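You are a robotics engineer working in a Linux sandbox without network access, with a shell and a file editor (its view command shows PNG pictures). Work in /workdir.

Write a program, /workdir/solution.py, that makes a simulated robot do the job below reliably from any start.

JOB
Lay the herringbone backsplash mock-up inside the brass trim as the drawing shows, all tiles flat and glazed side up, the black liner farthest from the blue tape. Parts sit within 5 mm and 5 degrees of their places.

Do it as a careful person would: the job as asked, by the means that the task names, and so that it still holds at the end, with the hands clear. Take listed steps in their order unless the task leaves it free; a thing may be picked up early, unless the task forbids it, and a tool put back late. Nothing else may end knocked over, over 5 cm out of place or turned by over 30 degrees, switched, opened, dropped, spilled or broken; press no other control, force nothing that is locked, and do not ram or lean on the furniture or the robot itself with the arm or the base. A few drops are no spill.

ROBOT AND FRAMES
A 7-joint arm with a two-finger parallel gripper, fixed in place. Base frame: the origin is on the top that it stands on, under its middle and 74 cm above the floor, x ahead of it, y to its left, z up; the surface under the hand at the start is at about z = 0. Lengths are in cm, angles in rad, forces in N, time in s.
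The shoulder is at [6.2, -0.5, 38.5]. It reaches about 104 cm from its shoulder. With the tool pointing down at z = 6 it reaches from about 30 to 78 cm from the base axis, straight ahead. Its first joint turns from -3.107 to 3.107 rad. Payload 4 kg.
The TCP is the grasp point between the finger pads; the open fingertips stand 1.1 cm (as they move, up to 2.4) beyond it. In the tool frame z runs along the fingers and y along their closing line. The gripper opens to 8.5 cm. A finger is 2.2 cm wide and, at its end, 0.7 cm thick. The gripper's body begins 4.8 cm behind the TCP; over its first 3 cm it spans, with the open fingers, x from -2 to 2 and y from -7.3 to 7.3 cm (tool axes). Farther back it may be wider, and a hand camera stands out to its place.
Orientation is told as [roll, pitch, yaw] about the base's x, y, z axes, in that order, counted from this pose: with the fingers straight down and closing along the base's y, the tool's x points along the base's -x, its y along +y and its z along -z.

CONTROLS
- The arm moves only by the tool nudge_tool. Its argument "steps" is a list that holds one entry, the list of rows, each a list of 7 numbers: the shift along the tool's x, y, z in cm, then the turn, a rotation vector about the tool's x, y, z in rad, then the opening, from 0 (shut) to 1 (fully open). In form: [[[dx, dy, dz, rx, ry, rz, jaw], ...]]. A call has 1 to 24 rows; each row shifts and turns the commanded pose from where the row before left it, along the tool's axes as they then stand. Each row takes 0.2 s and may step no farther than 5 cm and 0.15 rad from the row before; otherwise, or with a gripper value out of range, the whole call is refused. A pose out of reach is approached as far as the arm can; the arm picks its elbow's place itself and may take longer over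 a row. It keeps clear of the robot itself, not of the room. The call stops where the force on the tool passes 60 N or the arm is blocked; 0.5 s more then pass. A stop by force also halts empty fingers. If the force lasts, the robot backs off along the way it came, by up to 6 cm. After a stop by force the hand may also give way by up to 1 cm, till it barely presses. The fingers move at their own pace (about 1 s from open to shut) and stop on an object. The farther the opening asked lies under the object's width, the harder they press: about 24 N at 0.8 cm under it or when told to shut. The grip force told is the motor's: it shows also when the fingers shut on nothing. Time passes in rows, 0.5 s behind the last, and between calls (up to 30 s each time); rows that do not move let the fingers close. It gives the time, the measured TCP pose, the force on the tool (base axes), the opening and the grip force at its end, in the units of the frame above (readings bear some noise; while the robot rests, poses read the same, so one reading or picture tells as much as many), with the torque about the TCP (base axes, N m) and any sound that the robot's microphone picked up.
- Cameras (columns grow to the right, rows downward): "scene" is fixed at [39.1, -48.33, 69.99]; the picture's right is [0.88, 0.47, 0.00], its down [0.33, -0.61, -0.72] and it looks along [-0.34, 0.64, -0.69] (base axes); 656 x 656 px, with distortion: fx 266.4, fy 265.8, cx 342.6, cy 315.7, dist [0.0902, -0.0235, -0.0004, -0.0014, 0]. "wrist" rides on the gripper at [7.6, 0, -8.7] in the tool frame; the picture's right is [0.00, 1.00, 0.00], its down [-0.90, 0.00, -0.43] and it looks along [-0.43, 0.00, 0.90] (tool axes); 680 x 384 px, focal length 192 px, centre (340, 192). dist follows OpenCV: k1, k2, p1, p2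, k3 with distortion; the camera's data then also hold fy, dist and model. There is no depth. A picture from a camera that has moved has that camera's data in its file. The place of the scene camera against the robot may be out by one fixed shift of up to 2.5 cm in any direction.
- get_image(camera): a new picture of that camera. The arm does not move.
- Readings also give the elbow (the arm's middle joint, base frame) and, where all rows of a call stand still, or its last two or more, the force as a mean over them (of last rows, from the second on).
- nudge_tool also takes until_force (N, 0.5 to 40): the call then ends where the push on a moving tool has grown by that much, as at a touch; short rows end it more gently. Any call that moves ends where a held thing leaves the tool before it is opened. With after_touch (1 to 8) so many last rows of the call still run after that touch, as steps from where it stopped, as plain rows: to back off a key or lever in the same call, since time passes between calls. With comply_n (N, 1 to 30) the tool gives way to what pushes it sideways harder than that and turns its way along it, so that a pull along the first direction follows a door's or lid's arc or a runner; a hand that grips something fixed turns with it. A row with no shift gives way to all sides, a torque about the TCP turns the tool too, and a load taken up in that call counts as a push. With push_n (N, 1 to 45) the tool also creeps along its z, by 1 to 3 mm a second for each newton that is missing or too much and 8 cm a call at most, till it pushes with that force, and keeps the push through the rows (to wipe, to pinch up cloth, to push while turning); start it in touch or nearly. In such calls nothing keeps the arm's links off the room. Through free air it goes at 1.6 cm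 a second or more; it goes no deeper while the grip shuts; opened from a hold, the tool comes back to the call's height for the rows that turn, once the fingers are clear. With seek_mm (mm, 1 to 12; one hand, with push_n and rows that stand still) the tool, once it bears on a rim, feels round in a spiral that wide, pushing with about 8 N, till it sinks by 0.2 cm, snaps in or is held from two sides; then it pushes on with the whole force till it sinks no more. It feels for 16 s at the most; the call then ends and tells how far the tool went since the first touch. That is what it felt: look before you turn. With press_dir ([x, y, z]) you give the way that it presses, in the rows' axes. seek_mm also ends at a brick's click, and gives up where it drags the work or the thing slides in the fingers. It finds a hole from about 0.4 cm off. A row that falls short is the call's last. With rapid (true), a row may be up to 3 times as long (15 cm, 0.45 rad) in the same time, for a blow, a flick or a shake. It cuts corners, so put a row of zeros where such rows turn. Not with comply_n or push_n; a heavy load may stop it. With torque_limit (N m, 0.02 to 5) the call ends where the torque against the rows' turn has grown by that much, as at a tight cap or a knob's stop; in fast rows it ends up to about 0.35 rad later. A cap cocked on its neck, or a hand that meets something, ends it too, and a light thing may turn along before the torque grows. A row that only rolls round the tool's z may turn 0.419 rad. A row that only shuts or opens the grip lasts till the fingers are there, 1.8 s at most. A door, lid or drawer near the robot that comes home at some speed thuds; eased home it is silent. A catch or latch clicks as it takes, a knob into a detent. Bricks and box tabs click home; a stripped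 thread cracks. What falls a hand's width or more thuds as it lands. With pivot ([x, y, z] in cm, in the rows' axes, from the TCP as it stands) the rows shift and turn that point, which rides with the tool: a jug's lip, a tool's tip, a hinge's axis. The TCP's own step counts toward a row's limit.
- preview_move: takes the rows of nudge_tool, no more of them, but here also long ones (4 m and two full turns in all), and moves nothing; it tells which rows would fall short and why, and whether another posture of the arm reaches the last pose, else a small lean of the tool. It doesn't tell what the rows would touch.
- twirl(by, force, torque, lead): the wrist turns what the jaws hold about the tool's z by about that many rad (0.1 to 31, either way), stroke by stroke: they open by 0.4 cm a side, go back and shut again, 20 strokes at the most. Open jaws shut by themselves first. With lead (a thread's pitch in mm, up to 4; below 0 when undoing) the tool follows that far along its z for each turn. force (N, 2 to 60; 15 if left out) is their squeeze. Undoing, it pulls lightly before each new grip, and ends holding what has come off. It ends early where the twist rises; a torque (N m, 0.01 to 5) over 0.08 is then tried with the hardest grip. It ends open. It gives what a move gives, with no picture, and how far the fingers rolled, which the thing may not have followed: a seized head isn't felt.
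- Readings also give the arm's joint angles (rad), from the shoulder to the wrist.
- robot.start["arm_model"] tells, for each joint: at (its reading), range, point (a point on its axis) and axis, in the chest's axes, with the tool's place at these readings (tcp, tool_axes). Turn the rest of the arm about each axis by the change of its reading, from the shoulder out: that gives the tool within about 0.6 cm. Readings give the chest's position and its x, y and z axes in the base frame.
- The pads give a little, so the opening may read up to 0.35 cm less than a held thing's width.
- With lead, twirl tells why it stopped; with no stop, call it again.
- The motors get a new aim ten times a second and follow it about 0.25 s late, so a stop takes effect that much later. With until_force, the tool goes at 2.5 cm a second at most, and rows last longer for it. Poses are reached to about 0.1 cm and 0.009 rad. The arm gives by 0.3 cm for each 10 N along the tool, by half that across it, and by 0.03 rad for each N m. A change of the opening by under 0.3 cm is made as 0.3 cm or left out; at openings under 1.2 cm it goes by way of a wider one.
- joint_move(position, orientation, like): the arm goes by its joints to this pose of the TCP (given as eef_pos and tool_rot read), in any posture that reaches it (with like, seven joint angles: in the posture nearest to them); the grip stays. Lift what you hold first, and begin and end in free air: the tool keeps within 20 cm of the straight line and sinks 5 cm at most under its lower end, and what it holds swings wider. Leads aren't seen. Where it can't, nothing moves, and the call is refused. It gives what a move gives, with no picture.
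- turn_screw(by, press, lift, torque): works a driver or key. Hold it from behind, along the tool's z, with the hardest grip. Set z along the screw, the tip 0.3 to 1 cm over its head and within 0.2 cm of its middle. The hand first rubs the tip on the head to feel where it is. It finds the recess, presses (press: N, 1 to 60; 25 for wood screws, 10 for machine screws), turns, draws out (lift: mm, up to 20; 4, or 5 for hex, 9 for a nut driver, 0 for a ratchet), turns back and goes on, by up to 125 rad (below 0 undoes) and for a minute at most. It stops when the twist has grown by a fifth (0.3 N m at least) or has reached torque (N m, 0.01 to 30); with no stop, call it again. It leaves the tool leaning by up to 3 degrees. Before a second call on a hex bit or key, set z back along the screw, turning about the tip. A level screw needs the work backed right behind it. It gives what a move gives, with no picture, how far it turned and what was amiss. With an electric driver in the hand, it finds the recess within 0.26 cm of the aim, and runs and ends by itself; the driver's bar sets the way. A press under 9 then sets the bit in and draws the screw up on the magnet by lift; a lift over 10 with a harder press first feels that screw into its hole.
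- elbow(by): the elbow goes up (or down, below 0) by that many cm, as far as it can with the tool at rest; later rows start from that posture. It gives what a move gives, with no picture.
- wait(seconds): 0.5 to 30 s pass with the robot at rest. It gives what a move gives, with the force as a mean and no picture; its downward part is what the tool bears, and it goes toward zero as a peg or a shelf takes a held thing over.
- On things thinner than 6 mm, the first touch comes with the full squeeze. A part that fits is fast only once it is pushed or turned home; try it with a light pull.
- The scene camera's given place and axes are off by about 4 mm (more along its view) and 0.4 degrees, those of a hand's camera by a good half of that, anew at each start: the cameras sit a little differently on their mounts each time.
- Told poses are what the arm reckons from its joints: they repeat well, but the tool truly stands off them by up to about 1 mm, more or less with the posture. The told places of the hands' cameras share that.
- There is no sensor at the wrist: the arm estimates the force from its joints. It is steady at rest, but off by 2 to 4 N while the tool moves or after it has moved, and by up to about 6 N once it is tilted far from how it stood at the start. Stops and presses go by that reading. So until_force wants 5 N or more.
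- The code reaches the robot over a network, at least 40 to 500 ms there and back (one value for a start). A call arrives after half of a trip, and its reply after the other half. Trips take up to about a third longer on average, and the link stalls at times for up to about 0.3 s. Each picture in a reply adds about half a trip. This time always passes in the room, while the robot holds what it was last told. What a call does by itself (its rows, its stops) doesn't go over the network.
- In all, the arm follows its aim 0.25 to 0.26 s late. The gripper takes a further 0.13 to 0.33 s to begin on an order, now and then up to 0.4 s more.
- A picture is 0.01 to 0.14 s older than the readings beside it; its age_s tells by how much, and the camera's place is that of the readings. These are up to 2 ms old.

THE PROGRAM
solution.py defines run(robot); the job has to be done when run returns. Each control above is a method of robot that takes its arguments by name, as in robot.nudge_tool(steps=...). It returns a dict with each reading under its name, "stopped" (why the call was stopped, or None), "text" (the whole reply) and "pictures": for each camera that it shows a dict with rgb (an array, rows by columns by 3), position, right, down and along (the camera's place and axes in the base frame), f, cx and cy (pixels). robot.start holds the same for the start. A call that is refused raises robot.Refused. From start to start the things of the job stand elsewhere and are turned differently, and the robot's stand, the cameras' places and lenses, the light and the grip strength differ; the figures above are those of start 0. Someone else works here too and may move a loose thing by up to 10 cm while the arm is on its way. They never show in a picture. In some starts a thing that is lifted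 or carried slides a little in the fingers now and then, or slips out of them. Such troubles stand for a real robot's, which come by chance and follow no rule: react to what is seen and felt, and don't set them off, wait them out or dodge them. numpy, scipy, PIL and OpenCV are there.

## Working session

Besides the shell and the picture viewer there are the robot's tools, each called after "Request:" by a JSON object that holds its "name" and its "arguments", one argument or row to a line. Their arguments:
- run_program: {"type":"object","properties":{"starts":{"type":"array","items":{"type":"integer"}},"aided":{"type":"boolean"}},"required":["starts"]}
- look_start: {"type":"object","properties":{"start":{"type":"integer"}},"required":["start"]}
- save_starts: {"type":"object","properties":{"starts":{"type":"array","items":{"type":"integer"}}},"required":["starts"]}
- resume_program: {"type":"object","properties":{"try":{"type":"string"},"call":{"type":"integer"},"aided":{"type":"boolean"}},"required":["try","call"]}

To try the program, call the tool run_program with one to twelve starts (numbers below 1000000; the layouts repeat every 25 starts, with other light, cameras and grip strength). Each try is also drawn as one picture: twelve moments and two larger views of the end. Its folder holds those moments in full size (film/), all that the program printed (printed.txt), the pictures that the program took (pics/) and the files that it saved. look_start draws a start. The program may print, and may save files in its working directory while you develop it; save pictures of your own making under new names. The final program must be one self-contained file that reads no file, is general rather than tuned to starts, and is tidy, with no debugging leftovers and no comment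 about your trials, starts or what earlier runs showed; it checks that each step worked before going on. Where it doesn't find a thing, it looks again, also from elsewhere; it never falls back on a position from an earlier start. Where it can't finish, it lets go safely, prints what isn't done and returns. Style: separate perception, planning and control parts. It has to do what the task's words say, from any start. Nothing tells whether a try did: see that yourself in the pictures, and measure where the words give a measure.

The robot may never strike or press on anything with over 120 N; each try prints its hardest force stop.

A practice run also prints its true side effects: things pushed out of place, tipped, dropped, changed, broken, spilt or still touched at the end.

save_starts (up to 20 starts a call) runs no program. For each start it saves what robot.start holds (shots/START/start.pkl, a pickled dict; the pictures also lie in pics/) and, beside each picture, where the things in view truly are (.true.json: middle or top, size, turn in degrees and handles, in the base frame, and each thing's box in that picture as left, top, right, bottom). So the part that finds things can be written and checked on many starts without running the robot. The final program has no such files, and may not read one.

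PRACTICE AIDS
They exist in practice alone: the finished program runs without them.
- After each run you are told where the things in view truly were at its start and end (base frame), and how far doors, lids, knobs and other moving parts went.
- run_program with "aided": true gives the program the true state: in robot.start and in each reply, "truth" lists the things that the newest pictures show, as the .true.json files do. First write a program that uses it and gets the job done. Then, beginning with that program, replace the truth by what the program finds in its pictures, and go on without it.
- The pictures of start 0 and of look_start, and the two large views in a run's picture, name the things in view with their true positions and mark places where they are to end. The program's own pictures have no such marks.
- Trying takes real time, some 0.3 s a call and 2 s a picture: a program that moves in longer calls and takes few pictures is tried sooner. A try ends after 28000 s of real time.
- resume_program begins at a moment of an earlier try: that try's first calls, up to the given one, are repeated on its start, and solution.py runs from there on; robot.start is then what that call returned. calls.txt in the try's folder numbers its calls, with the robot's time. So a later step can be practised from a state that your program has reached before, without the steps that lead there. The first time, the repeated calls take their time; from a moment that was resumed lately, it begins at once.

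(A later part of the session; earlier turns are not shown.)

```bash
cd /workdir && cat src/d_things.py src/e_plan.py
```

```text
def frame_outlines(view):
    """Corner pixels of the four-sided patches of ochre and green in a view, clockwise."""
    warmth, greenness, _ = np.moveaxis(tones(cv2.GaussianBlur(view.rgb, (0, 0), 0.6)), -1, 0)
    for level in (0.35, 0.25, 0.45, 0.15, 0.55):
        mask = ((warmth > level) | (greenness > 0.25)).astype(np.uint8)
        for contour in cv2.findContours(mask, cv2.RETR_LIST, cv2.CHAIN_APPROX_SIMPLE)[0]:
            hull = cv2.convexHull(contour)
            if cv2.contourArea(hull) > 4000:
                corners = cv2.approxPolyDP(hull, 0.02 * cv2.arcLength(hull, True), True)[:, 0]
                if len(corners) == 4:
                    yield corners


def find_drawing(view):
    """The pose of the drawing and the tiles that it shows, or None."""
    corners = np.array([(-1, 1, 0), (1, 1, 0), (1, -1, 0), (-1, -1, 0)]) * np.r_[FRAME_HALF, 0]
    heights = FRAME_HEIGHT + corners[:, 1] * np.sin(SHEET_TILT)
    eye = view.camera[:3, 3]
    for outline, first in itertools.product(list(frame_outlines(view)), range(4)):
        rays = np.c_[(np.roll(outline, first, 0) - view.centre) / view.focal, np.ones(4)] @ view.camera[:3, :3].T
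        points = eye + rays * ((heights - eye[2]) / np.minimum(rays[:, 2], -0.01))[:, None]
        right = points[1] + points[2] - points[0] - points[3]
        sheet = pose(points.mean(0), np.arctan2(right[1], right[0]), 0, SHEET_TILT)
        if np.abs(apply(sheet, corners) - points).max() < 2.5:
            sheet, support = fit_body([view], sheet, lambda _: box_edges(FRAME_HALF, np.zeros(3), 0, None, 1),
                                      brass_edge, (2, 2, 2, 0.05, 0.02, 0.05), (6, 3, 2))
            pattern = read_pattern(view, sheet) if share(support) > 0.6 else None
            if pattern:
                return sheet, pattern
    return None


def read_pattern(view, sheet):
    """The drawing's tiles as (colour, cells), or None if they do not add up to the stock."""
    def look(cell, x, y):
        x, y = np.meshgrid((cell[0] - COLUMNS // 2) * DRAWN_CELL + x, DRAWN_BOTTOM + (cell[1] + 0.5) * DRAWN_CELL + y)
        return tones(view.sample(view.project(apply(sheet, np.stack([x, y, 0 * x], -1)))))

    patch, crossing = np.linspace(-1.5, 1.5, 7), np.linspace(-1.4, 1.4, 29) + DRAWN_CELL / 2
    cells = list(itertools.product(range(COLUMNS), range(ROWS)))
    colour = {cell: "green" if np.median(look(cell, patch, patch)[..., 1]) > 0.2 else "white" for cell in cells}
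    joints = []
    for cell, axis in itertools.product(cells, (0, 1)):
        other = (cell[0] + 1 - axis, cell[1] + axis)
        if colour.get(other) == colour[cell]:
            lightness = look(cell, *(crossing, patch)[::1 - 2 * axis])[..., 2].mean(axis)
            joints.append((np.median(lightness) - lightness.min(), cell, other))
    pairs = [joint[1:] for joint in sorted(joints)[:sum(n for (kind, _), n in STOCK.items() if kind == "long")]]
    paired = [cell for pair in pairs for cell in pair]
    pattern = [(colour[tile[0]], tile) for tile in pairs + [(cell,) for cell in cells if cell not in paired]]
    kinds = [("long" if len(tile) == 2 else "square", name) for name, tile in pattern] + [("liner", "black")]
    complete = len(set(paired)) == len(paired) and all(kinds.count(key) == count for key, count in STOCK.items())
    return pattern if complete else None


def easel_frame(sheet):
    return pose((*sheet[:2, 3], 0), yaw_of(sheet))


def easel_points(sheet):
    points = box_points(*EASEL, 5)
    points[:, 1] = np.maximum(points[:, 1], EASEL[0][1] + points[:, 2] / np.tan(SHEET_TILT))
    return apply(easel_frame(sheet), points)


def part_edges(kind, eye):
    length, width, height = SIZES[kind]
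    if kind != "liner":
        return box_edges((length / 2 - BEVEL, width / 2 - BEVEL), eye, 0.0, 0.0)
    radius = width / 2
    edges = box_edges((length / 2, radius), eye, -BEVEL, -height)
    for edge in edges:
        side = edge.outward[1]
        if side and side * eye[1] < radius:
            rise = np.arctan2(radius - side * eye[1], eye[2] + radius)
            edge.points[:, 1:] = side * radius * np.cos(rise), radius * (np.sin(rise) - 1)
    return edges


def fit_part(views, part, spread=(0.6, 0.6, 0, 0, 0, 0.08), reaches=(5, 3, 2)):
    """The part's pose fitted to its edges, and how well its weakest pair of sides is borne out."""
    fitted, support = fit_body(views, part.pose, lambda eye: part_edges(part.kind, eye), any_edge, spread, reaches)
    sides = support.reshape(-1, 2, 2, 2).sum((0, 2))
    return fitted, float(np.min(sides[:, 0] / np.maximum(sides[:, 1], 4)))


def board_grey(views, board):
    """The tones of the bare board, which serve as the neutral reference."""
    points = apply(board, box_points((-10, -8, 0), (10, 8, 0), 1))[None]
    return np.nanmedian(tones(median_colours(views, points))[0], 0)


def colour_of(views, part, grey):
    """The colour of a part's face, going by its greenest and darkest spots since glare spoils the rest."""
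    points = apply(part.pose, box_points(*np.array(part.box) * (0.85, 0.7, 0), 0.5))[None]
    faces = [tones(view.colours(points))[0] - grey for view in views]
    faces = [face[np.isfinite(face[:, 0])] for face in faces]
    faces = [face for face in faces if len(face) > 12]
    if not faces:
        return None
    if part.kind == "liner":
        return "black" if min(np.percentile(face[:, 2], 20) for face in faces) < -0.2 else None
    return "green" if max(np.percentile(face[:, 1], 85) for face in faces) > 0.1 else "white"


def find_parts(views, centre, half, grey, is_free):
    """The parts that lie on the table round centre, the clearest first. is_free(part) tells
    whether a part could lie there at all."""
    shapes = {"long": SIZES["long"][:2], "square": SIZES["square"][:2], "liner": (26.2, 2.0)}
    parts = []
    for score, kind, T in find_rectangles(views, centre, half, SIZES["long"][2], shapes):
        part = Part(kind, None, raised(T, SIZES[kind][2] - T[2, 3]))
        if score < 0.55 or not is_free(part) or any(other.distance(part.points(1)).min() < -0.6 for other in parts):
            continue
        part.pose, support = fit_part(views, part)
        part.colour = colour_of(views, part, grey)
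        if support > 0.3 and part.colour:
            parts.append(part)
    return parts


# ----------------------------------------------------------------------------- planning

PITCH = 5.15          # tiles are laid a little closer than drawn, which leaves room for the last ones
MARGIN = 0.18         # between the trim and the first row or column
BITE = 0.8            # height of the fingertips over the bottom of a part that is to be laid
FINGER_GAP = 0.12     # between the fingertips and what lies under them


@dataclass(eq=False)
class Slot:
    """A place on the board: place.pose is in the board's frame, part is what lies there."""
    place: Part
    part: Part = None

    def __str__(self):
        x, y = self.place.pose[:2, 3]
        return f"{self.place.colour} {self.place.kind} at {x:+.0f}, {y:+.0f} cm from the board's middle"


def plan_slots(pattern, side):
    """The slots in laying order: from one corner by the tape, so that each part comes to lie against
    its neighbours from the far side and from side (1: the right, -1: the left). The liner is last."""
    def inward(cell):
        return (cell[0] if side > 0 else COLUMNS - 1 - cell[0]), cell[1]

    waiting = [(colour, [inward(cell) for cell in cells]) for colour, cells in pattern]
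    slots, filled = [], set()
    while waiting:
        ready = [(colour, cells) for colour, cells in waiting
                 if all(below in filled or below in cells or min(below) < 0
                        for i, j in cells for below in ((i - 1, j), (i, j - 1)))]
        colour, cells = min(ready, key=lambda tile: min(cell[::-1] for cell in tile[1]))
        waiting.remove((colour, cells))
        filled.update(cells)
        x, y = (np.mean(cells, 0) + 0.5) * PITCH + MARGIN - FIELD_HALF
        kind = "long" if len(cells) == 2 else "square"
        upright = cells[0][1] != cells[-1][1]
        slots.append(Slot(Part(kind, colour, pose((side * x, y, SIZES[kind][2]), upright * np.pi / 2))))
    _, width, height = SIZES["liner"]
    y = MARGIN + ROWS * PITCH + width / 2 - FIELD_HALF[1]
    return slots + [Slot(Part("liner", "black", pose((0, y, height))))]


def tool_pose(position, heading, lean=0.0):
    """Fingers down and the camera towards heading; a positive lean points the fingers towards it too."""
    return pose(position, heading, -lean) @ np.diag([1.0, -1, -1, 1])


def backed_off(tool, distance):
    return tool @ pose((0, 0, -distance))


def twist_of(tool):
    """About the angle of the last joint: zero with the camera on the outer side."""
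    return wrap(yaw_of(tool) - polar(backed_off(tool, HAND)[:3, 3])[1])


def in_reach(tool):
    wrist = backed_off(tool, HAND)[:3, 3]
    return 24.75 < np.linalg.norm(wrist - SHOULDER) < 71.8 and polar(wrist)[0] > 12 and abs(twist_of(tool)) < 2.45


def upright_posture(tool):
    """Joint angles near those that reach this pose with the elbow straight up."""
    wrist = backed_off(tool, HAND)[:3, 3]
    (radius, azimuth), span = polar(wrist), np.linalg.norm(wrist - SHOULDER)
    elbow = np.arccos(np.clip((span ** 2 - UPPER_ARM ** 2 - FOREARM ** 2) / (2 * UPPER_ARM * FOREARM), -1, 1))
    shoulder = np.arctan2(radius, wrist[2] - SHOULDER[2]) - np.arctan2(
        FOREARM * np.sin(elbow), UPPER_ARM + FOREARM * np.cos(elbow))
    pointing = np.arctan2(tool[:2, 2] @ (np.cos(azimuth), np.sin(azimuth)), -tool[2, 2])
    return [azimuth, shoulder, 0.0, elbow, 0.0, np.pi - shoulder - elbow - pointing, twist_of(tool)]


def hand_points(opening):
    """Points on the gripper, its cameras and the wrist in the tool frame."""
    boxes = [((-2, -6.5, -8), (2, 6.5, -5)), ((-6, -2.5, -12), (3, 2.5, -7)), ((3, -4.5, -11.5), (9.7, 4.5, -8.3)),
             ((-4.5, -4.7, -18), (8, 4.7, -14)), ((-4, -4, -30), (4, 4, -22))]
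    return np.vstack(gripper_pieces(opening) + [box_points(low, high, 4) for low, high in boxes])


class World:
    """What is known about the table: the board, the easel and the parts."""

    def __init__(self, board, sheet, slots):
        self.board, self.easel, self.slots = board, easel_frame(sheet), slots
        self.parts = []

    @property
    def loose(self):
        return [part for part in self.parts if all(part is not slot.part for slot in self.slots)]

    def off_board(self, points):
        return box_distance(local(self.board, points)[..., :2], -BOARD_HALF, BOARD_HALF)

    def clearance(self, points):
        """How far the points stay from the robot's stand and from the easel."""
        beside = local(self.easel, points)
        before = beside[..., 2] * np.cos(SHEET_TILT) - (beside[..., 1] - EASEL[0][1]) * np.sin(SHEET_TILT)
        easel = np.maximum(box_distance(beside, *EASEL), before).min()
        return min(easel - 0.5, *(box_distance(points, low, high).min() for low, high in STAND))

    def floor(self, points, but=None, margin=0.1):
        """The height of the highest thing under these points."""
        inside = box_distance(local(self.board, points)[..., :2], -FIELD_HALF, FIELD_HALF)
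        heights = [0.0] + [part.points()[:, 2].max() for part in self.parts
                           if part is not but and part.distance(points).min() < margin]
        if self.off_board(points).min() < margin:
            heights.append(self.board[2, 3] + TRIM_HEIGHT * np.any(np.abs(inside - TRIM_WIDTH / 2) < TRIM_WIDTH / 2 + margin))
        return max(heights)

    def admits(self, tool, opening):
        return in_reach(tool) and self.clearance(apply(tool, hand_points(opening))) > 0.6


def finger_prints(tool, narrow, wide):
    """Points on the last 1.5 cm of both fingers as they move between two openings."""
    tip = fingertip(narrow)
    points = box_points((-1.1, narrow / 2 + 0.05, tip - 1.5), (1.1, wide / 2 + 0.8, tip), 0.4)
    return apply(tool, np.vstack([points, points * (1, -1, 1)]))


@dataclass
class Grip:
    tool: np.ndarray
    opening: float
    final: bool       # whether the part can be laid from this grip, or has to be set down first


def plan_grip(world, part):
    """The best way to take a part, or None: upright by the top of its sides if possible."""
    length, width, height = SIZES[part.kind]
    bottom, options = part.pose[2, 3] - height, []
    shifts = {"long": (0, 1.5, -1.5, 3, -3), "square": (0, 0.8, -0.8), "liner": (2.5, 3.5, 0, -2.5, 5, -5)}[part.kind]
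    leans = np.arange(-0.75, 0.76, 0.075)
    for turn, (rank, shift), lean in itertools.product(part.turns, enumerate(shifts), leans):
        level = abs(lean) < 0.01
        for bite, gap in itertools.product((BITE, height - 0.6) if level else (0.25,), (0.7, 0.35)):
            final = level and bite == BITE and rank < (2 if part.kind == "liner" else 3)
            frame = part.pose @ turn
            heading = yaw_of(frame)
            touch = tool_pose(np.r_[apply(frame, (shift, 0, 0))[:2], bottom + bite + 1.1 * abs(np.sin(lean))], heading, lean)
            tool = backed_off(touch, fingertip(width))
            cost = 5 * (not final) + 6 * abs(lean) + 0.5 * abs(shift - shifts[0]) + 2 * (gap < 0.5) + 0.2 * abs(twist_of(tool))
            options.append((cost, bite, Grip(tool, width + 2 * gap, final)))
    for _, bite, grip in sorted(options, key=lambda option: option[0]):
        if (all(world.admits(backed_off(grip.tool, back), grip.opening) for back in (0, 3.5, 7))
                and world.floor(finger_prints(grip.tool, width, grip.opening), part) < bottom + bite - 0.08):
            return grip
    return None


def plan_hold(world, part, held, target):
    """The pose like target (or turned to look the same) in which the arm can best hold the part, or None.
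    held is the part's pose in the tool frame."""
    options = []
    for turn in part.turns:
        tool = target @ turn @ np.linalg.inv(held)
        width = SIZES[part.kind][1]
        if all(world.admits(raised(tool, up), width + 1) for up in (0, 3, 6)):
            options.append((world.floor(finger_prints(tool, width, width + 0.8), part) + 0.2 * abs(twist_of(tool)), target @ turn))
    return min(options, key=lambda option: option[0])[1] if options else None


def plan_rest(world, part, held, tool):
    """A free spot on the table from which the part can be taken upright, or None."""
    corners = np.vstack([other.points() for other in world.parts] + [apply(world.board, box_points(
        (*-BOARD_HALF, 0), (*BOARD_HALF, 0), 40))])
    table = cv2.convexHull(corners[:, :2].astype(np.float32))
    start, options = tool @ held, []
    for radius, azimuth, twist in itertools.product(range(30, 66, 3), np.arange(-2.2, 2.2, 0.08), (0, 0.8, -0.8, 1.5)):
        spot = pose(around(radius, azimuth, SIZES[part.kind][2]), azimuth + twist)
        if cv2.pointPolygonTest(table, tuple(spot[:2, 3]), True) > -3:
            options.append((np.linalg.norm(spot[:2, 3] - start[:2, 3]) + 4 * abs(twist), spot))
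    for _, spot in sorted(options, key=lambda option: option[0]):
        low, high = np.array(part.box)
        room = apply(spot, box_points(low - (1, 2.5, 0), high + (1, 2.5, 0), 1))
        if world.floor(room, part, 0.6) == 0 and world.clearance(room) > 3:
            target = plan_hold(world, part, held, spot)
            if target is not None:
                return target
    return None


def plan_shove(world, part, direction, distance):
    """The tool's poses at the start and the end of a push on the side of a part, and the opening; or None.
    direction is a unit vector along one of the part's axes."""
    half = np.array(SIZES[part.kind][:2]) / 2
    axis = np.argmax(np.abs(direction @ part.pose[:3, :2]))
    opening = float(np.clip(2 * half[1 - axis] - 2.2, 0, 6))
    top, options = part.pose[2, 3], []
    face = part.pose[:3, 3] - direction * half[axis]
    for tilt, facing in itertools.product(np.arange(-0.5, 0.51, 0.05), (1, -1)):
        options.append((abs(tilt), tilt, facing))
    for _, tilt, facing in sorted(options):
        def pusher(travel, lowest):
            middle = lowest + 1.1 * abs(np.sin(tilt))
            ahead = 1.1 * np.cos(tilt) + max(-np.tan(tilt), 0) * (top - lowest)
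            tip = np.r_[(face + direction * (travel - ahead))[:2], middle]
            heading = np.arctan2(facing * direction[1], facing * direction[0])
            return backed_off(tool_pose(tip, heading, facing * tilt), fingertip(opening))

        travels = np.linspace(-0.6, distance, 12)
        prints = np.vstack([finger_prints(pusher(travel, 0), opening, opening) for travel in travels])
        lowest = max(world.floor(prints, part), top - SIZES[part.kind][2]) + 0.2
        start, end = pusher(-0.6, lowest), pusher(distance, lowest)
        if lowest + 2.2 * max(np.sin(tilt), 0) < top - 0.2 and all(
                world.admits(tool, opening) for tool in (start, end, raised(start, 4), backed_off(end, 4))):
            return start, end, opening
    return None


def stance(tool):
    """A pose as radius, azimuth, height, turn against the azimuth, and lean."""
    radius, azimuth = polar(tool[:3, 3])
    wrist_azimuth = polar(backed_off(tool, HAND)[:3, 3])[1]
    turn = twist_of(tool) + wrap(wrist_azimuth - azimuth)
    return np.array([radius, azimuth, tool[2, 3], turn, np.arcsin(tool[2, 0])])


def plan_route(world, start, goal, height, opening, load=np.zeros((0, 3))):
    """Poses from start to goal that rise to height and swing round the stand. load holds the
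    points of a held part in the tool frame."""
    points = np.vstack([hand_points(opening), load])
    a, b = stance(start), stance(goal)
    needed = min(1.5, *(world.clearance(apply(tool, points)) - 0.2 for tool in (start, goal)))
    best = (-np.inf, None)
    for rise, radius in itertools.product((0, 4, 10, 26), (None, 33, 40, 28, 50)):
        over_a, over_b = (np.r_[end[:2], max(end[2], height + rise), end[3:]] for end in (a, b))
        via = [np.r_[radius, end[1], height + rise, end[3], 0] for end in (a, b) if radius]
        corners, path = [a, over_a, *via, over_b, b], []
        for here, there in zip(corners, corners[1:]):
            scale = (1, (here[0] + there[0]) / 2, 1, 25, 30)
            count = int(np.ceil(np.linalg.norm((there - here) * scale) / 3))
            path += [tool_pose(around(*s[:3]), s[1] + s[3], s[4]) for s in np.linspace(here, there, count + 1)[1:]]
        margin = min([world.clearance(apply(tool, points)) - needed - 5 * (not in_reach(tool)) for tool in path[:-1]],
                     default=0)
        if margin >= 0:
            return path[:-1] + [goal]
        best = max(best, (margin, path), key=lambda option: option[0])
    return best[1][:-1] + [goal]
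```

```bash
cd /workdir && cat src/f_ctrl.py src/z_debug.py; cat dev/lib.py dev/g.py
```

```text
# ----------------------------------------------------------------------------- control

class Unfinished(Exception):
    """The job cannot go on."""


class Setback(Exception):
    """A step did not work and is worth another try after a fresh look."""


class Arm:
    """Moves the tool to poses in the base frame and keeps track of the pose last commanded."""

    def __init__(self, robot):
        self.robot, self.reading = robot, robot.start
        self.aim = self.measured
        self.jaw = min(1.0, self.opening / FULL_OPENING)

    @property
    def measured(self):
        return pose(self.reading["eef_pos"], *self.reading["tool_rot"][::-1]) @ np.diag([-1.0, 1, -1, 1])

    @property
    def opening(self):
        return self.reading["opening"]

    def arrived(self, goal):
        """Takes in a reading after a move and tells whether the tool got to goal."""
        error = vector_of(between(goal, self.measured))
        there = not self.reading["stopped"] and np.linalg.norm(error[:3]) < 0.5 and np.linalg.norm(error[3:]) < 0.04
        self.aim = goal if there else self.measured
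        return there

    def follow(self, poses, step=4.0, opening=None, **options):
        """Goes through the poses in straight lines; returns whether the last one was reached."""
        if opening is not None:
            self.jaw = min(1.0, opening / FULL_OPENING)
        path = [self.aim]
        for goal in poses:
            start, change = path[-1], vector_of(between(path[-1], goal))
            count = int(max(np.linalg.norm(change[:3]) / step, np.linalg.norm(change[3:]) / 0.14)) + 1
            path += [start @ motion(change * (index + 1) / count) for index in range(count)]
        for first in range(0, len(path) - 1, 24):
            stretch = path[first:first + 25]
            rows = [[*map(float, vector_of(between(a, b))), float(self.jaw)] for a, b in zip(stretch, stretch[1:])]
            self.reading = self.robot.nudge_tool(steps=[rows], **options)
            if not self.arrived(stretch[-1]):
                return False
        return True

    def set_opening(self, opening):
        self.follow([self.aim], opening=opening)

    def swing(self, goal):
        """Goes to a pose in free air by the joints, into the posture with the elbow up."""
        angles = Rotation.from_matrix(goal[:3, :3] @ np.diag([-1.0, 1, -1])).as_euler("xyz")
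        try:
            self.reading = self.robot.joint_move(position=goal[:3, 3].tolist(), orientation=angles.tolist(),
                                                 like=[float(angle) for angle in upright_posture(goal)])
        except self.robot.Refused:
            return False
        return self.arrived(goal)

    def look(self, mount, screens):
        view = View(self.robot.get_image(camera="wrist")["pictures"]["wrist"], self.opening, mount, screens)
        error = vector_of(between(self.aim, view.tool))
        if np.linalg.norm(error[:3]) > 0.13 or np.linalg.norm(error[3:]) > 0.011:
            self.aim = view.tool
        return view


SURVEY_HEIGHT = 38.0
TRAVEL_HEIGHT = 9.5


class Tiler:
    """Does the job step by step and checks each step by sight or touch."""

    def __init__(self, robot):
        self.arm = Arm(robot)
        self.mount, self.screens = np.eye(4), []
        self.world = self.grey = self.side = None
        self.load = self.held = None

    # Looking round

    def look(self):
        return self.arm.look(self.mount, self.screens)

    def look_from_above(self, stations):
        """Views from high up, at stations given as radius, azimuth and lean."""
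        if self.arm.aim[2, 3] < SURVEY_HEIGHT - 1:
            self.arm.follow([raised(self.arm.aim, SURVEY_HEIGHT + 1 - self.arm.aim[2, 3])], opening=FULL_OPENING)
        if polar(self.arm.aim[:3, 3])[1] < 0:
            stations = stations[::-1]
        return [self.look() for radius, azimuth, lean in stations
                if self.arm.swing(tool_pose(around(radius, azimuth, SURVEY_HEIGHT), azimuth, lean))]

    def survey(self):
        """Finds the board, the drawing and the parts, and calibrates the camera on the trim."""
        views = self.look_from_above(FIRST_STATIONS)
        board = find_board(views)
        if board is None:
            views += self.look_from_above(OTHER_STATIONS)
            board = find_board(views)
        if board is None:
            raise Unfinished("the board was not found")
        board, self.mount, _ = calibrate(views, board)
        sheet, pattern = self.read_drawing(board, views)
        self.screens = [easel_points(sheet)]
        self.side = 1 if local(board, SHOULDER)[0] < 0 else -1
        self.world = World(board, sheet, plan_slots(pattern, self.side))
        views += self.look_at_board()
        self.world.board, self.mount, support = calibrate(views, self.world.board)
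        if support < 0.6:
            raise Unfinished("the trim could not be measured")
        for view in views:
            view.calibrate(self.mount, self.screens)
        self.grey = board_grey(views, self.world.board)
        self.take_stock(views)

    def read_drawing(self, board, views):
        """Looks beyond the board from where a person would stand, then further round."""
        for turn, (y, lean) in itertools.product((0, 0.6, -0.6, 1.3, -1.3), ((2, 0.7), (8, 0.6), (15, 0.5))):
            spot = apply(board @ pose(yaw=turn), (0, y, SURVEY_HEIGHT))
            tool = tool_pose(spot, yaw_of(board) + np.pi / 2 + turn, lean)
            if in_reach(tool) and self.arm.swing(tool):
                views.append(self.look())
                found = find_drawing(views[-1])
                if found:
                    return found
        raise Unfinished("the drawing could not be read")

    def look_at_board(self):
        """Close views of the board from both ends."""
        views = []
        radius, azimuth = polar(self.world.board[:3, 3])
        for turn in (1.5, -1.5):
            self.travel(tool_pose(around(max(radius, 28), azimuth, 17), azimuth + turn), FULL_OPENING, 17)
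            views.append(self.look())
        return views

    def is_free(self, part):
        return self.world.off_board(part.pose[:3, 3]) > 0 and self.world.clearance(part.pose[None, :3, 3]) > 0

    def take_stock(self, views):
        """Lists the parts that are still to be laid, looking again from elsewhere if the count is off."""
        world = self.world
        laid = [slot.part for slot in world.slots if slot.part]
        wanted = [(slot.place.kind, slot.place.colour) for slot in world.slots if not slot.part]
        for stations in ([], OTHER_STATIONS):
            views = views + (self.look_from_above(stations) if stations else [])
            missing, world.parts = list(wanted), list(laid)
            for part in find_parts(views, (20, 0), 80, self.grey, self.is_free):
                if (part.kind, part.colour) in missing:
                    missing.remove((part.kind, part.colour))
                    world.parts.append(part)
            if not missing:
                return

    def refresh(self, views, centre, half):
        """Updates the loose parts round centre; returns those that were seen."""
        found = find_parts(views, centre, half, self.grey, self.is_free)
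        seen = []
        for reach in (2.5, 16):
            for new in list(found):
                known = [(np.linalg.norm(part.pose[:2, 3] - new.pose[:2, 3]), part) for part in self.world.loose
                         if part.kind == new.kind and part not in seen and (reach < 5 or part.colour == new.colour)]
                distance, part = min(known, key=lambda option: option[0], default=(np.inf, None))
                if distance < reach:
                    part.pose = new.pose
                    seen.append(part)
                    found.remove(new)
        return seen

    # Moving

    def travel(self, goal, opening=None, height=TRAVEL_HEIGHT):
        load = np.zeros((0, 3))
        if self.load:
            load = self.load.at(self.held).points(3)
            height = max([self.world.board[2, 3] + 1.2] + [part.pose[2, 3] for part in self.world.parts
                                                           if part is not self.load]) + 1.3 + load[:, 2].max()
        width = self.arm.opening if opening is None else opening
        path = plan_route(self.world, self.arm.aim, goal, height, width, load)
        if not self.arm.follow(path, opening=opening):
            raise Setback("the arm did not get there")

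    def feel_board(self):
        """Touches the board with closed fingers to learn its height."""
        board = self.world.board
        radius, azimuth = polar(board[:3, 3])
        touch = tool_pose(around(max(radius, 27), azimuth, board[2, 3] + fingertip(0)), azimuth)
        self.travel(raised(touch, 0.5), 0)
        if not self.arm.follow([raised(touch, -0.6)], step=0.08, until_force=6):
            board[2, 3] = self.look().tool[2, 3] - fingertip(0)
        self.arm.follow([raised(self.arm.aim, 3)])

    def sight(self, part):
        """Looks at a part from where it can be taken; returns the grip."""
        for _ in range(5):
            grip = plan_grip(self.world, part)
            if grip is None:
                raise Setback("no grip")
            self.travel(backed_off(grip.tool, 7), grip.opening)
            views = [self.look()]
            if part not in self.refresh(views, part.pose[:2, 3], 22):
                self.travel(backed_off(grip.tool, 20), FULL_OPENING)
                if part not in self.refresh([self.look()], part.pose[:2, 3], 30):
                    raise Setback("part not seen")
                continue
            new = plan_grip(self.world, part)
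            if new is not None:
                change = vector_of(between(grip.tool, new.tool))
                if np.linalg.norm(change[:3]) < 3 and np.linalg.norm(change[3:]) < 0.3:
                    return new
        raise Setback("part keeps moving")

    def holds(self):
        return abs(self.arm.opening - SIZES[self.load.kind][1] + 0.1) < 0.35

    def pick(self, part):
        """Takes a part; returns whether it can be laid from this grip."""
        arm, grip = self.arm, self.sight(part)
        arm.follow([backed_off(grip.tool, 6), backed_off(grip.tool, 2.0)], opening=grip.opening)
        if not arm.follow([grip.tool], until_force=9):
            arm.follow([backed_off(arm.aim, 5)])
            raise Setback("the fingers met something")
        arm.set_opening(max(SIZES[part.kind][1] - 1.5, 0))
        self.load = part
        view = self.look()
        part.pose = min((part.pose @ turn for turn in part.turns), key=lambda T: -T[:3, 0] @ view.tool[:3, 0])
        seen, support = fit_part([view], part, (0.5, 0.3, 0.1, 0, 0.01, 0.04), (8, 4, 2))
        if not self.holds() or support < 0.3:
            self.let_go()
            raise Setback("the grip missed")
        self.held = between(view.tool, seen)
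        self.bias = seen[2, 3] - part.pose[2, 3]
        return grip.final

    def let_go(self):
        part, self.load = self.load, None
        part.pose = self.arm.aim @ self.held if self.held is not None else part.pose
        self.held = None
        self.arm.set_opening(SIZES[part.kind][1] + 0.8)
        self.arm.follow([backed_off(self.arm.aim, 2), backed_off(self.arm.aim, 6)])

    def check_load(self):
        """Looks at the held part; updates its pose in the fingers and returns the view and the board's pose in it."""
        view, part = self.look(), self.load
        if not self.holds():
            raise Setback("the part slipped out")
        seen, support = fit_part([view], part.at(view.tool @ self.held), (0.4, 0.02, 0.2, 0.01, 0.06, 0.004), (6, 3, 2))
        self.held = between(view.tool, seen)
        part.pose = seen
        return view, register(view, self.world.board, self.world.parts)

    def tool_for(self, target):
        return target @ np.linalg.inv(self.held)

    def set_aside(self):
        part = self.load
        target = plan_rest(self.world, part, self.held, self.arm.aim)
        if target is None:
            raise Unfinished("no room to set a part down")
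        self.travel(self.tool_for(raised(target, 2)))
        self.check_load()
        self.arm.follow([self.tool_for(raised(target, 0.05))], until_force=8)
        self.let_go()
        part.pose = target

    def lay(self, slot):
        """Brings the held part to its slot, or as near to it along its lane as the arm reaches."""
        world, arm, part = self.world, self.arm, self.load
        for lane in (0, *np.arange(2.0, 16, 0.5)):
            place = pose((0.12 * self.side * (lane > 0), lane, 0)) @ slot.place.pose
            target = plan_hold(world, part, self.held, world.board @ place)
            if target is not None:
                break
        else:
            raise Unfinished("a slot is out of reach")
        place = between(world.board, target)
        aside = pose((0.3 if part.kind == "liner" else 0.45 * self.side, 0.45, 0)) @ place
        self.travel(self.tool_for(world.board @ raised(aside, 2.0)))
        _, board = self.check_load()
        width = SIZES[part.kind][1]
        tool = self.tool_for(board @ place)
        tips = tool[2, 3] - fingertip(width)
        drop = max(0.1, world.floor(finger_prints(tool, width, width + 0.8), part) + FINGER_GAP - tips)
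        over_trim = world.floor(part.at(board @ aside).points(0.5)[:], part, 0.05) > board[2, 3] + 0.3
        glide = max(drop, 0.88 if over_trim else 0.4)
        path = [raised(aside, 2.0), raised(aside, glide)]
        if part.kind == "liner":
            along = np.sign(place[0, 0])
            dipped = raised(place, 0.8) @ pose(pitch=-0.035 * along)
            path += [pose((0.3, 0, 0)) @ raised(place, glide), pose((0.3, 0, 0)) @ dipped,
                     pose((-0.05, 0, 0)) @ dipped, pose((-0.05, 0, 0)) @ raised(place, drop)]
        else:
            path += [raised(place, glide), raised(place, drop)]
        tools = [self.tool_for(board @ step) for step in path]
        if not arm.follow([tool for tool in tools for _ in range(2)], step=0.4, until_force=12):
            raise Unfinished("blocked while laying")
        self.check_load()
        self.let_go()
        slot.part, part.pose = part, world.board @ place

    def measure(self, slot):
        """Looks at a part just laid; returns its offset from its slot in the board's frame."""
        world, part = self.world, slot.part
        view = self.look()
        board = register(view, world.board, world.parts)
        seen, support = fit_part([view], part.at(board @ between(world.board, part.pose)), (0.3, 0.3, 0, 0, 0, 0.04))
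        part.pose = world.board @ between(board, seen)
        return local(board, seen[:3, 3])[:2] - slot.place.pose[:2, 3], board, support

    def shove_home(self, slot, offset, board):
        world, arm, part = self.world, self.arm, slot.part
        here = part.at(board @ pose((*offset, 0)) @ slot.place.pose)
        world.parts.remove(part)
        shove = plan_shove(world, here, -board[:3, 1], offset[1])
        world.parts.append(part)
        if shove is None:
            raise Unfinished("a tile cannot be pushed home")
        start, end, opening = shove
        self.travel(raised(start, 2.5), opening)
        if not arm.follow([start], until_force=9):
            raise Unfinished("blocked before shove")
        across = pose(-offset[0] * board[:3, 0])
        before = pose(board[:3, 1] * min(2.0, offset[1])) @ end
        arm.follow([before, across @ end], step=0.5, until_force=15)
        away = pose(board[:3, 1] * 0.4) @ arm.aim
        arm.follow([away, away, backed_off(away, 6)])
        part.pose = world.board @ slot.place.pose

    def fill(self, slot):
        for _ in range(4):
            options = [(plan_grip(self.world, part), part) for part in self.world.loose
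                       if (part.kind, part.colour) == (slot.place.kind, slot.place.colour)]
            if not options:
                raise Unfinished("a part is missing")
            _, part = min(options, key=lambda option: (option[0] is None, not (option[0] and option[0].final),
                                                       np.linalg.norm(option[1].pose[:2, 3] - self.world.board[:2, 3])))
            try:
                if self.pick(part):
                    self.lay(slot)
                    offset, board, _ = self.measure(slot)
                    if offset[1] > 0.25:
                        self.shove_home(slot, offset, board)
                        self.measure(slot)
                    return
                self.set_aside()
            except Setback as trouble:
                raise Unfinished(str(trouble))

    def run(self):
        self.survey()
        self.feel_board()
        for slot in self.world.slots:
            self.fill(slot)
        self.look_at_board()


FIRST_STATIONS = [(33, 1.05, 0), (45, 1.05, 0.35), (45, 0, 0.35), (33, 0, 0), (33, -1.05, 0), (45, -1.05, 0.35)]
OTHER_STATIONS = [(36, 1.7, 0.1), (58, 1.3, 0), (58, 0.55, 0.1), (58, -0.5, 0.1), (56, -1.2, 0), (36, -1.8, 0.1)]


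def run(robot):
    tiler = Tiler(robot)
    try:
        tiler.run()
    except (Unfinished, Setback) as trouble:
        print("Not done:", trouble)


# ---- development tracing (not part of the final build)
import time as _time, traceback as _tb, pickle as _pk
_LOG = []
_N = [0, 0]
def _f(x, d=0):
    if isinstance(x, np.ndarray) and x.shape == (4, 4):
        e = np.degrees(Rotation.from_matrix(x[:3, :3]).as_euler('xyz'))
        return '<%.2f %.2f %.2f|%.1f %.1f %.1f>' % (*x[:3, 3], wrap(e[0], 180), e[1], e[2])
    if isinstance(x, np.ndarray): return str(np.round(x, 2).tolist()) if x.size < 13 else 'arr'
    if isinstance(x, Part): return '%s-%s%s' % (x.colour, x.kind, _f(x.pose))
    if isinstance(x, Slot): return 'slot ' + _f(x.place)
    if isinstance(x, Grip): return 'grip%s o%.1f %s' % (_f(x.tool), x.opening, x.final)
    if isinstance(x, (float, np.floating)): return '%.2f' % x
    if isinstance(x, (list, tuple)): return '(' + ', '.join(_f(y) for y in x[:14]) + ')'
    if isinstance(x, (View, Tiler, World, Arm)): return type(x).__name__[0]
    return str(x)[:80]
def note(*a):
    _LOG.append(' '.join(x if isinstance(x, str) else _f(x) for x in a))
def _trace(owner, name, after=None, args=True):
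    fn = owner[name] if isinstance(owner, dict) else getattr(owner, name, None)
    if fn is None: return
    def w(*a, **k):
        if not isinstance(owner, dict): note('>' + name, *(a[1:] if args else ()))
        try: r = fn(*a, **k)
        except Exception as e:
            note('!' + name, repr(e)); raise
        if after: after(r, *a)
        return r
    if isinstance(owner, dict): owner[name] = w
    else: setattr(owner, name, w)
class _Robot:
    def __init__(s, r): s.r, s.start, s.Refused, s.truth = r, r.start, r.Refused, None
    def __getattr__(s, n):
        def w(**k):
            _N[0] += 1
            L = getattr(s.r, n)(**k)
            if n == 'get_image':
                _N[1] += 1; note('  #%d pic %d' % tuple(_N))
                if 'truth' in L: _TRUTH[_N[1]] = L['truth']
            elif 'eef_pos' in L:
                j = L['joint angles']
                note('  #%d %s t%.0f' % (_N[0], n[:5], L['t']), len(k['steps'][0]) if 'steps' in k else '', str(L['eef_pos']), 'F', np.array(L['force']).round(), 'o', L['opening'], 'j3 %.2f j5 %.2f j6 %.2f j7 %.2f' % (j[2], j[4], j[5], j[6]), ('STOP ' + L['stopped'][:150]) if L['stopped'] else '', 'SOUND ' + str(L['sound']) if L.get('sound') else '')
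            return L
        return w
_TRUTH, _VIEWS = {}, []
_run = run
def run(robot):
    G = globals()
    for n in vars(Tiler).copy():
        if n[0] != '_' and callable(getattr(Tiler, n)) and n not in _QUIET: _trace(Tiler, n, _AFTER.get(n), n not in ('take_stock', 'refresh', 'read_drawing', 'look_from_above'))
    _trace(G, 'calibrate', lambda r, *a: note('=calibrate', r[0], vector_of(r[1]) * [1, 1, 1, 100, 100, 100], r[2]))
    _trace(G, 'register', lambda r, v, b, *a: note('=register', between(b, r)))
    _trace(G, 'plan_shove', lambda r, *a: note('=shove', r))
    lk = Tiler.look
    def look(s):
        v = lk(s); _VIEWS.append(dict(n=_N[1], call=_N[0], opening=v.opening, mount=s.mount, held=s.held, load=s.load and s.load.kind, board=s.world and s.world.board.copy(), parts=s.world and [(p.kind, p.colour, p.pose.copy()) for p in s.world.parts], grey=s.grey, screens=s.screens)); return v
    Tiler.look = look
    t = _time.process_time()
    try: _run(_Robot(robot))
    except Exception: print(_tb.format_exc()[-600:]); note(_tb.format_exc())
    note('cpu', _time.process_time() - t)
    open('log.txt', 'w').write('\n'.join(_LOG) + '\n'); _pk.dump((_VIEWS, _TRUTH), open('views.pkl', 'wb'))
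_QUIET = ('look', 'is_free', 'holds', 'tool_for', 'run')
_AFTER = dict(take_stock=lambda r, s, *a: [note('=part', p) for p in s.world.parts],
              refresh=lambda r, s, *a: note('=seen', len(r)), sight=lambda r, s, p: note('=sight', p, r),
              pick=lambda r, s, *a: note('=held', s.held, getattr(s, 'bias', 0)), check_load=lambda r, s: note('=held', s.held, 'on board', between(r[1], s.load.pose)),
              measure=lambda r, s, *a: note('=offset', r), feel_board=lambda r, s: note('=board z', s.world.board[2, 3]))
import glob,sys,time
from g import *
for _f in sorted(glob.glob('/workdir/src/[a-y]_*.py')): exec(compile(open(_f).read(),_f,'exec'))
S12=[101,102,103,105,106,110,113,114,117,119,122,124]
def survey(s): return [View(p,8.5) for p in pics(f'009_start{s}')[1:]]
def outline(T,size): return apply(T,np.array([(1,1,0),(1,-1,0),(-1,-1,0),(-1,1,0)])*np.r_[size[0]/2,size[1]/2,0])
def draw(v,items,scale=1):
    im=cv2.resize(v.rgb,None,fx=scale,fy=scale,interpolation=cv2.INTER_CUBIC).clip(0,255).astype(np.uint8)
    for T,size,col in items:
        P=outline(T,size)
        if (local(v.camera,P)[:,2]>1).all(): cv2.polylines(im,[(((v.project(P)+.5)*scale-.5)*16).round().astype(np.int32)],True,col,1,cv2.LINE_AA,4)
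    return im
def grid(ims,n):
    while len(ims)%n: ims=ims+[ims[0]*0]
    return np.vstack([np.hstack(ims[i:i+n]) for i in range(0,len(ims),n)])
import numpy as np,cv2,pickle,json
def proj(p,P):
    P=np.asarray(P,float)-np.asarray(p['position'])
    x=P@np.asarray(p['right']);y=P@np.asarray(p['down']);z=P@np.asarray(p['along'])
    z=np.where(z>1e-3,z,np.nan)
    x=x/z;y=y/z
    if 'dist' in p:
        k1,k2,p1,p2,k3=p['dist'];r=x*x+y*y
        r=np.where(r<3.5,r,np.nan)
        s=1+k1*r+k2*r*r+k3*r**3
        x,y=x*s+2*p1*x*y+p2*(r+2*x*x),y*s+p1*(r+2*y*y)+2*p2*x*y
    return np.stack([p['cx']+p['f']*x,p['cy']+p.get('fy',p['f'])*y],-1)
def top(p,c,half,res,z):
    n=int(2*half/res);a=(np.arange(n)+.5)*res-half
    X,Y=np.meshgrid(c[0]-a,c[1]-a,indexing='ij')
    uv=np.nan_to_num(proj(p,np.stack([X,Y,X*0+z],-1)),nan=-100).astype(np.float32)
    return cv2.remap(p['rgb'],uv[...,0],uv[...,1],cv2.INTER_CUBIC)
def start(s): return pickle.load(open(f'/workdir/shots/{s}/start.pkl','rb'))
def save(n,im): cv2.imwrite('/workdir/view/'+n+'.png',im[:,:,::-1] if im.ndim==3 else im)
import glob,os
def load(f):
    p=json.load(open(f[:-4]+'.json')); p['rgb']=cv2.imread(f)[:,:,::-1].copy(); return p
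def pics(run): return [load(f) for f in sorted(glob.glob(f'/workdir/runs/{run}/pics/*_wrist.png'))]
def truth(s): return json.load(open(f'/workdir/shots/{s%25}/pics/000_scene.true.json'))['things']
```

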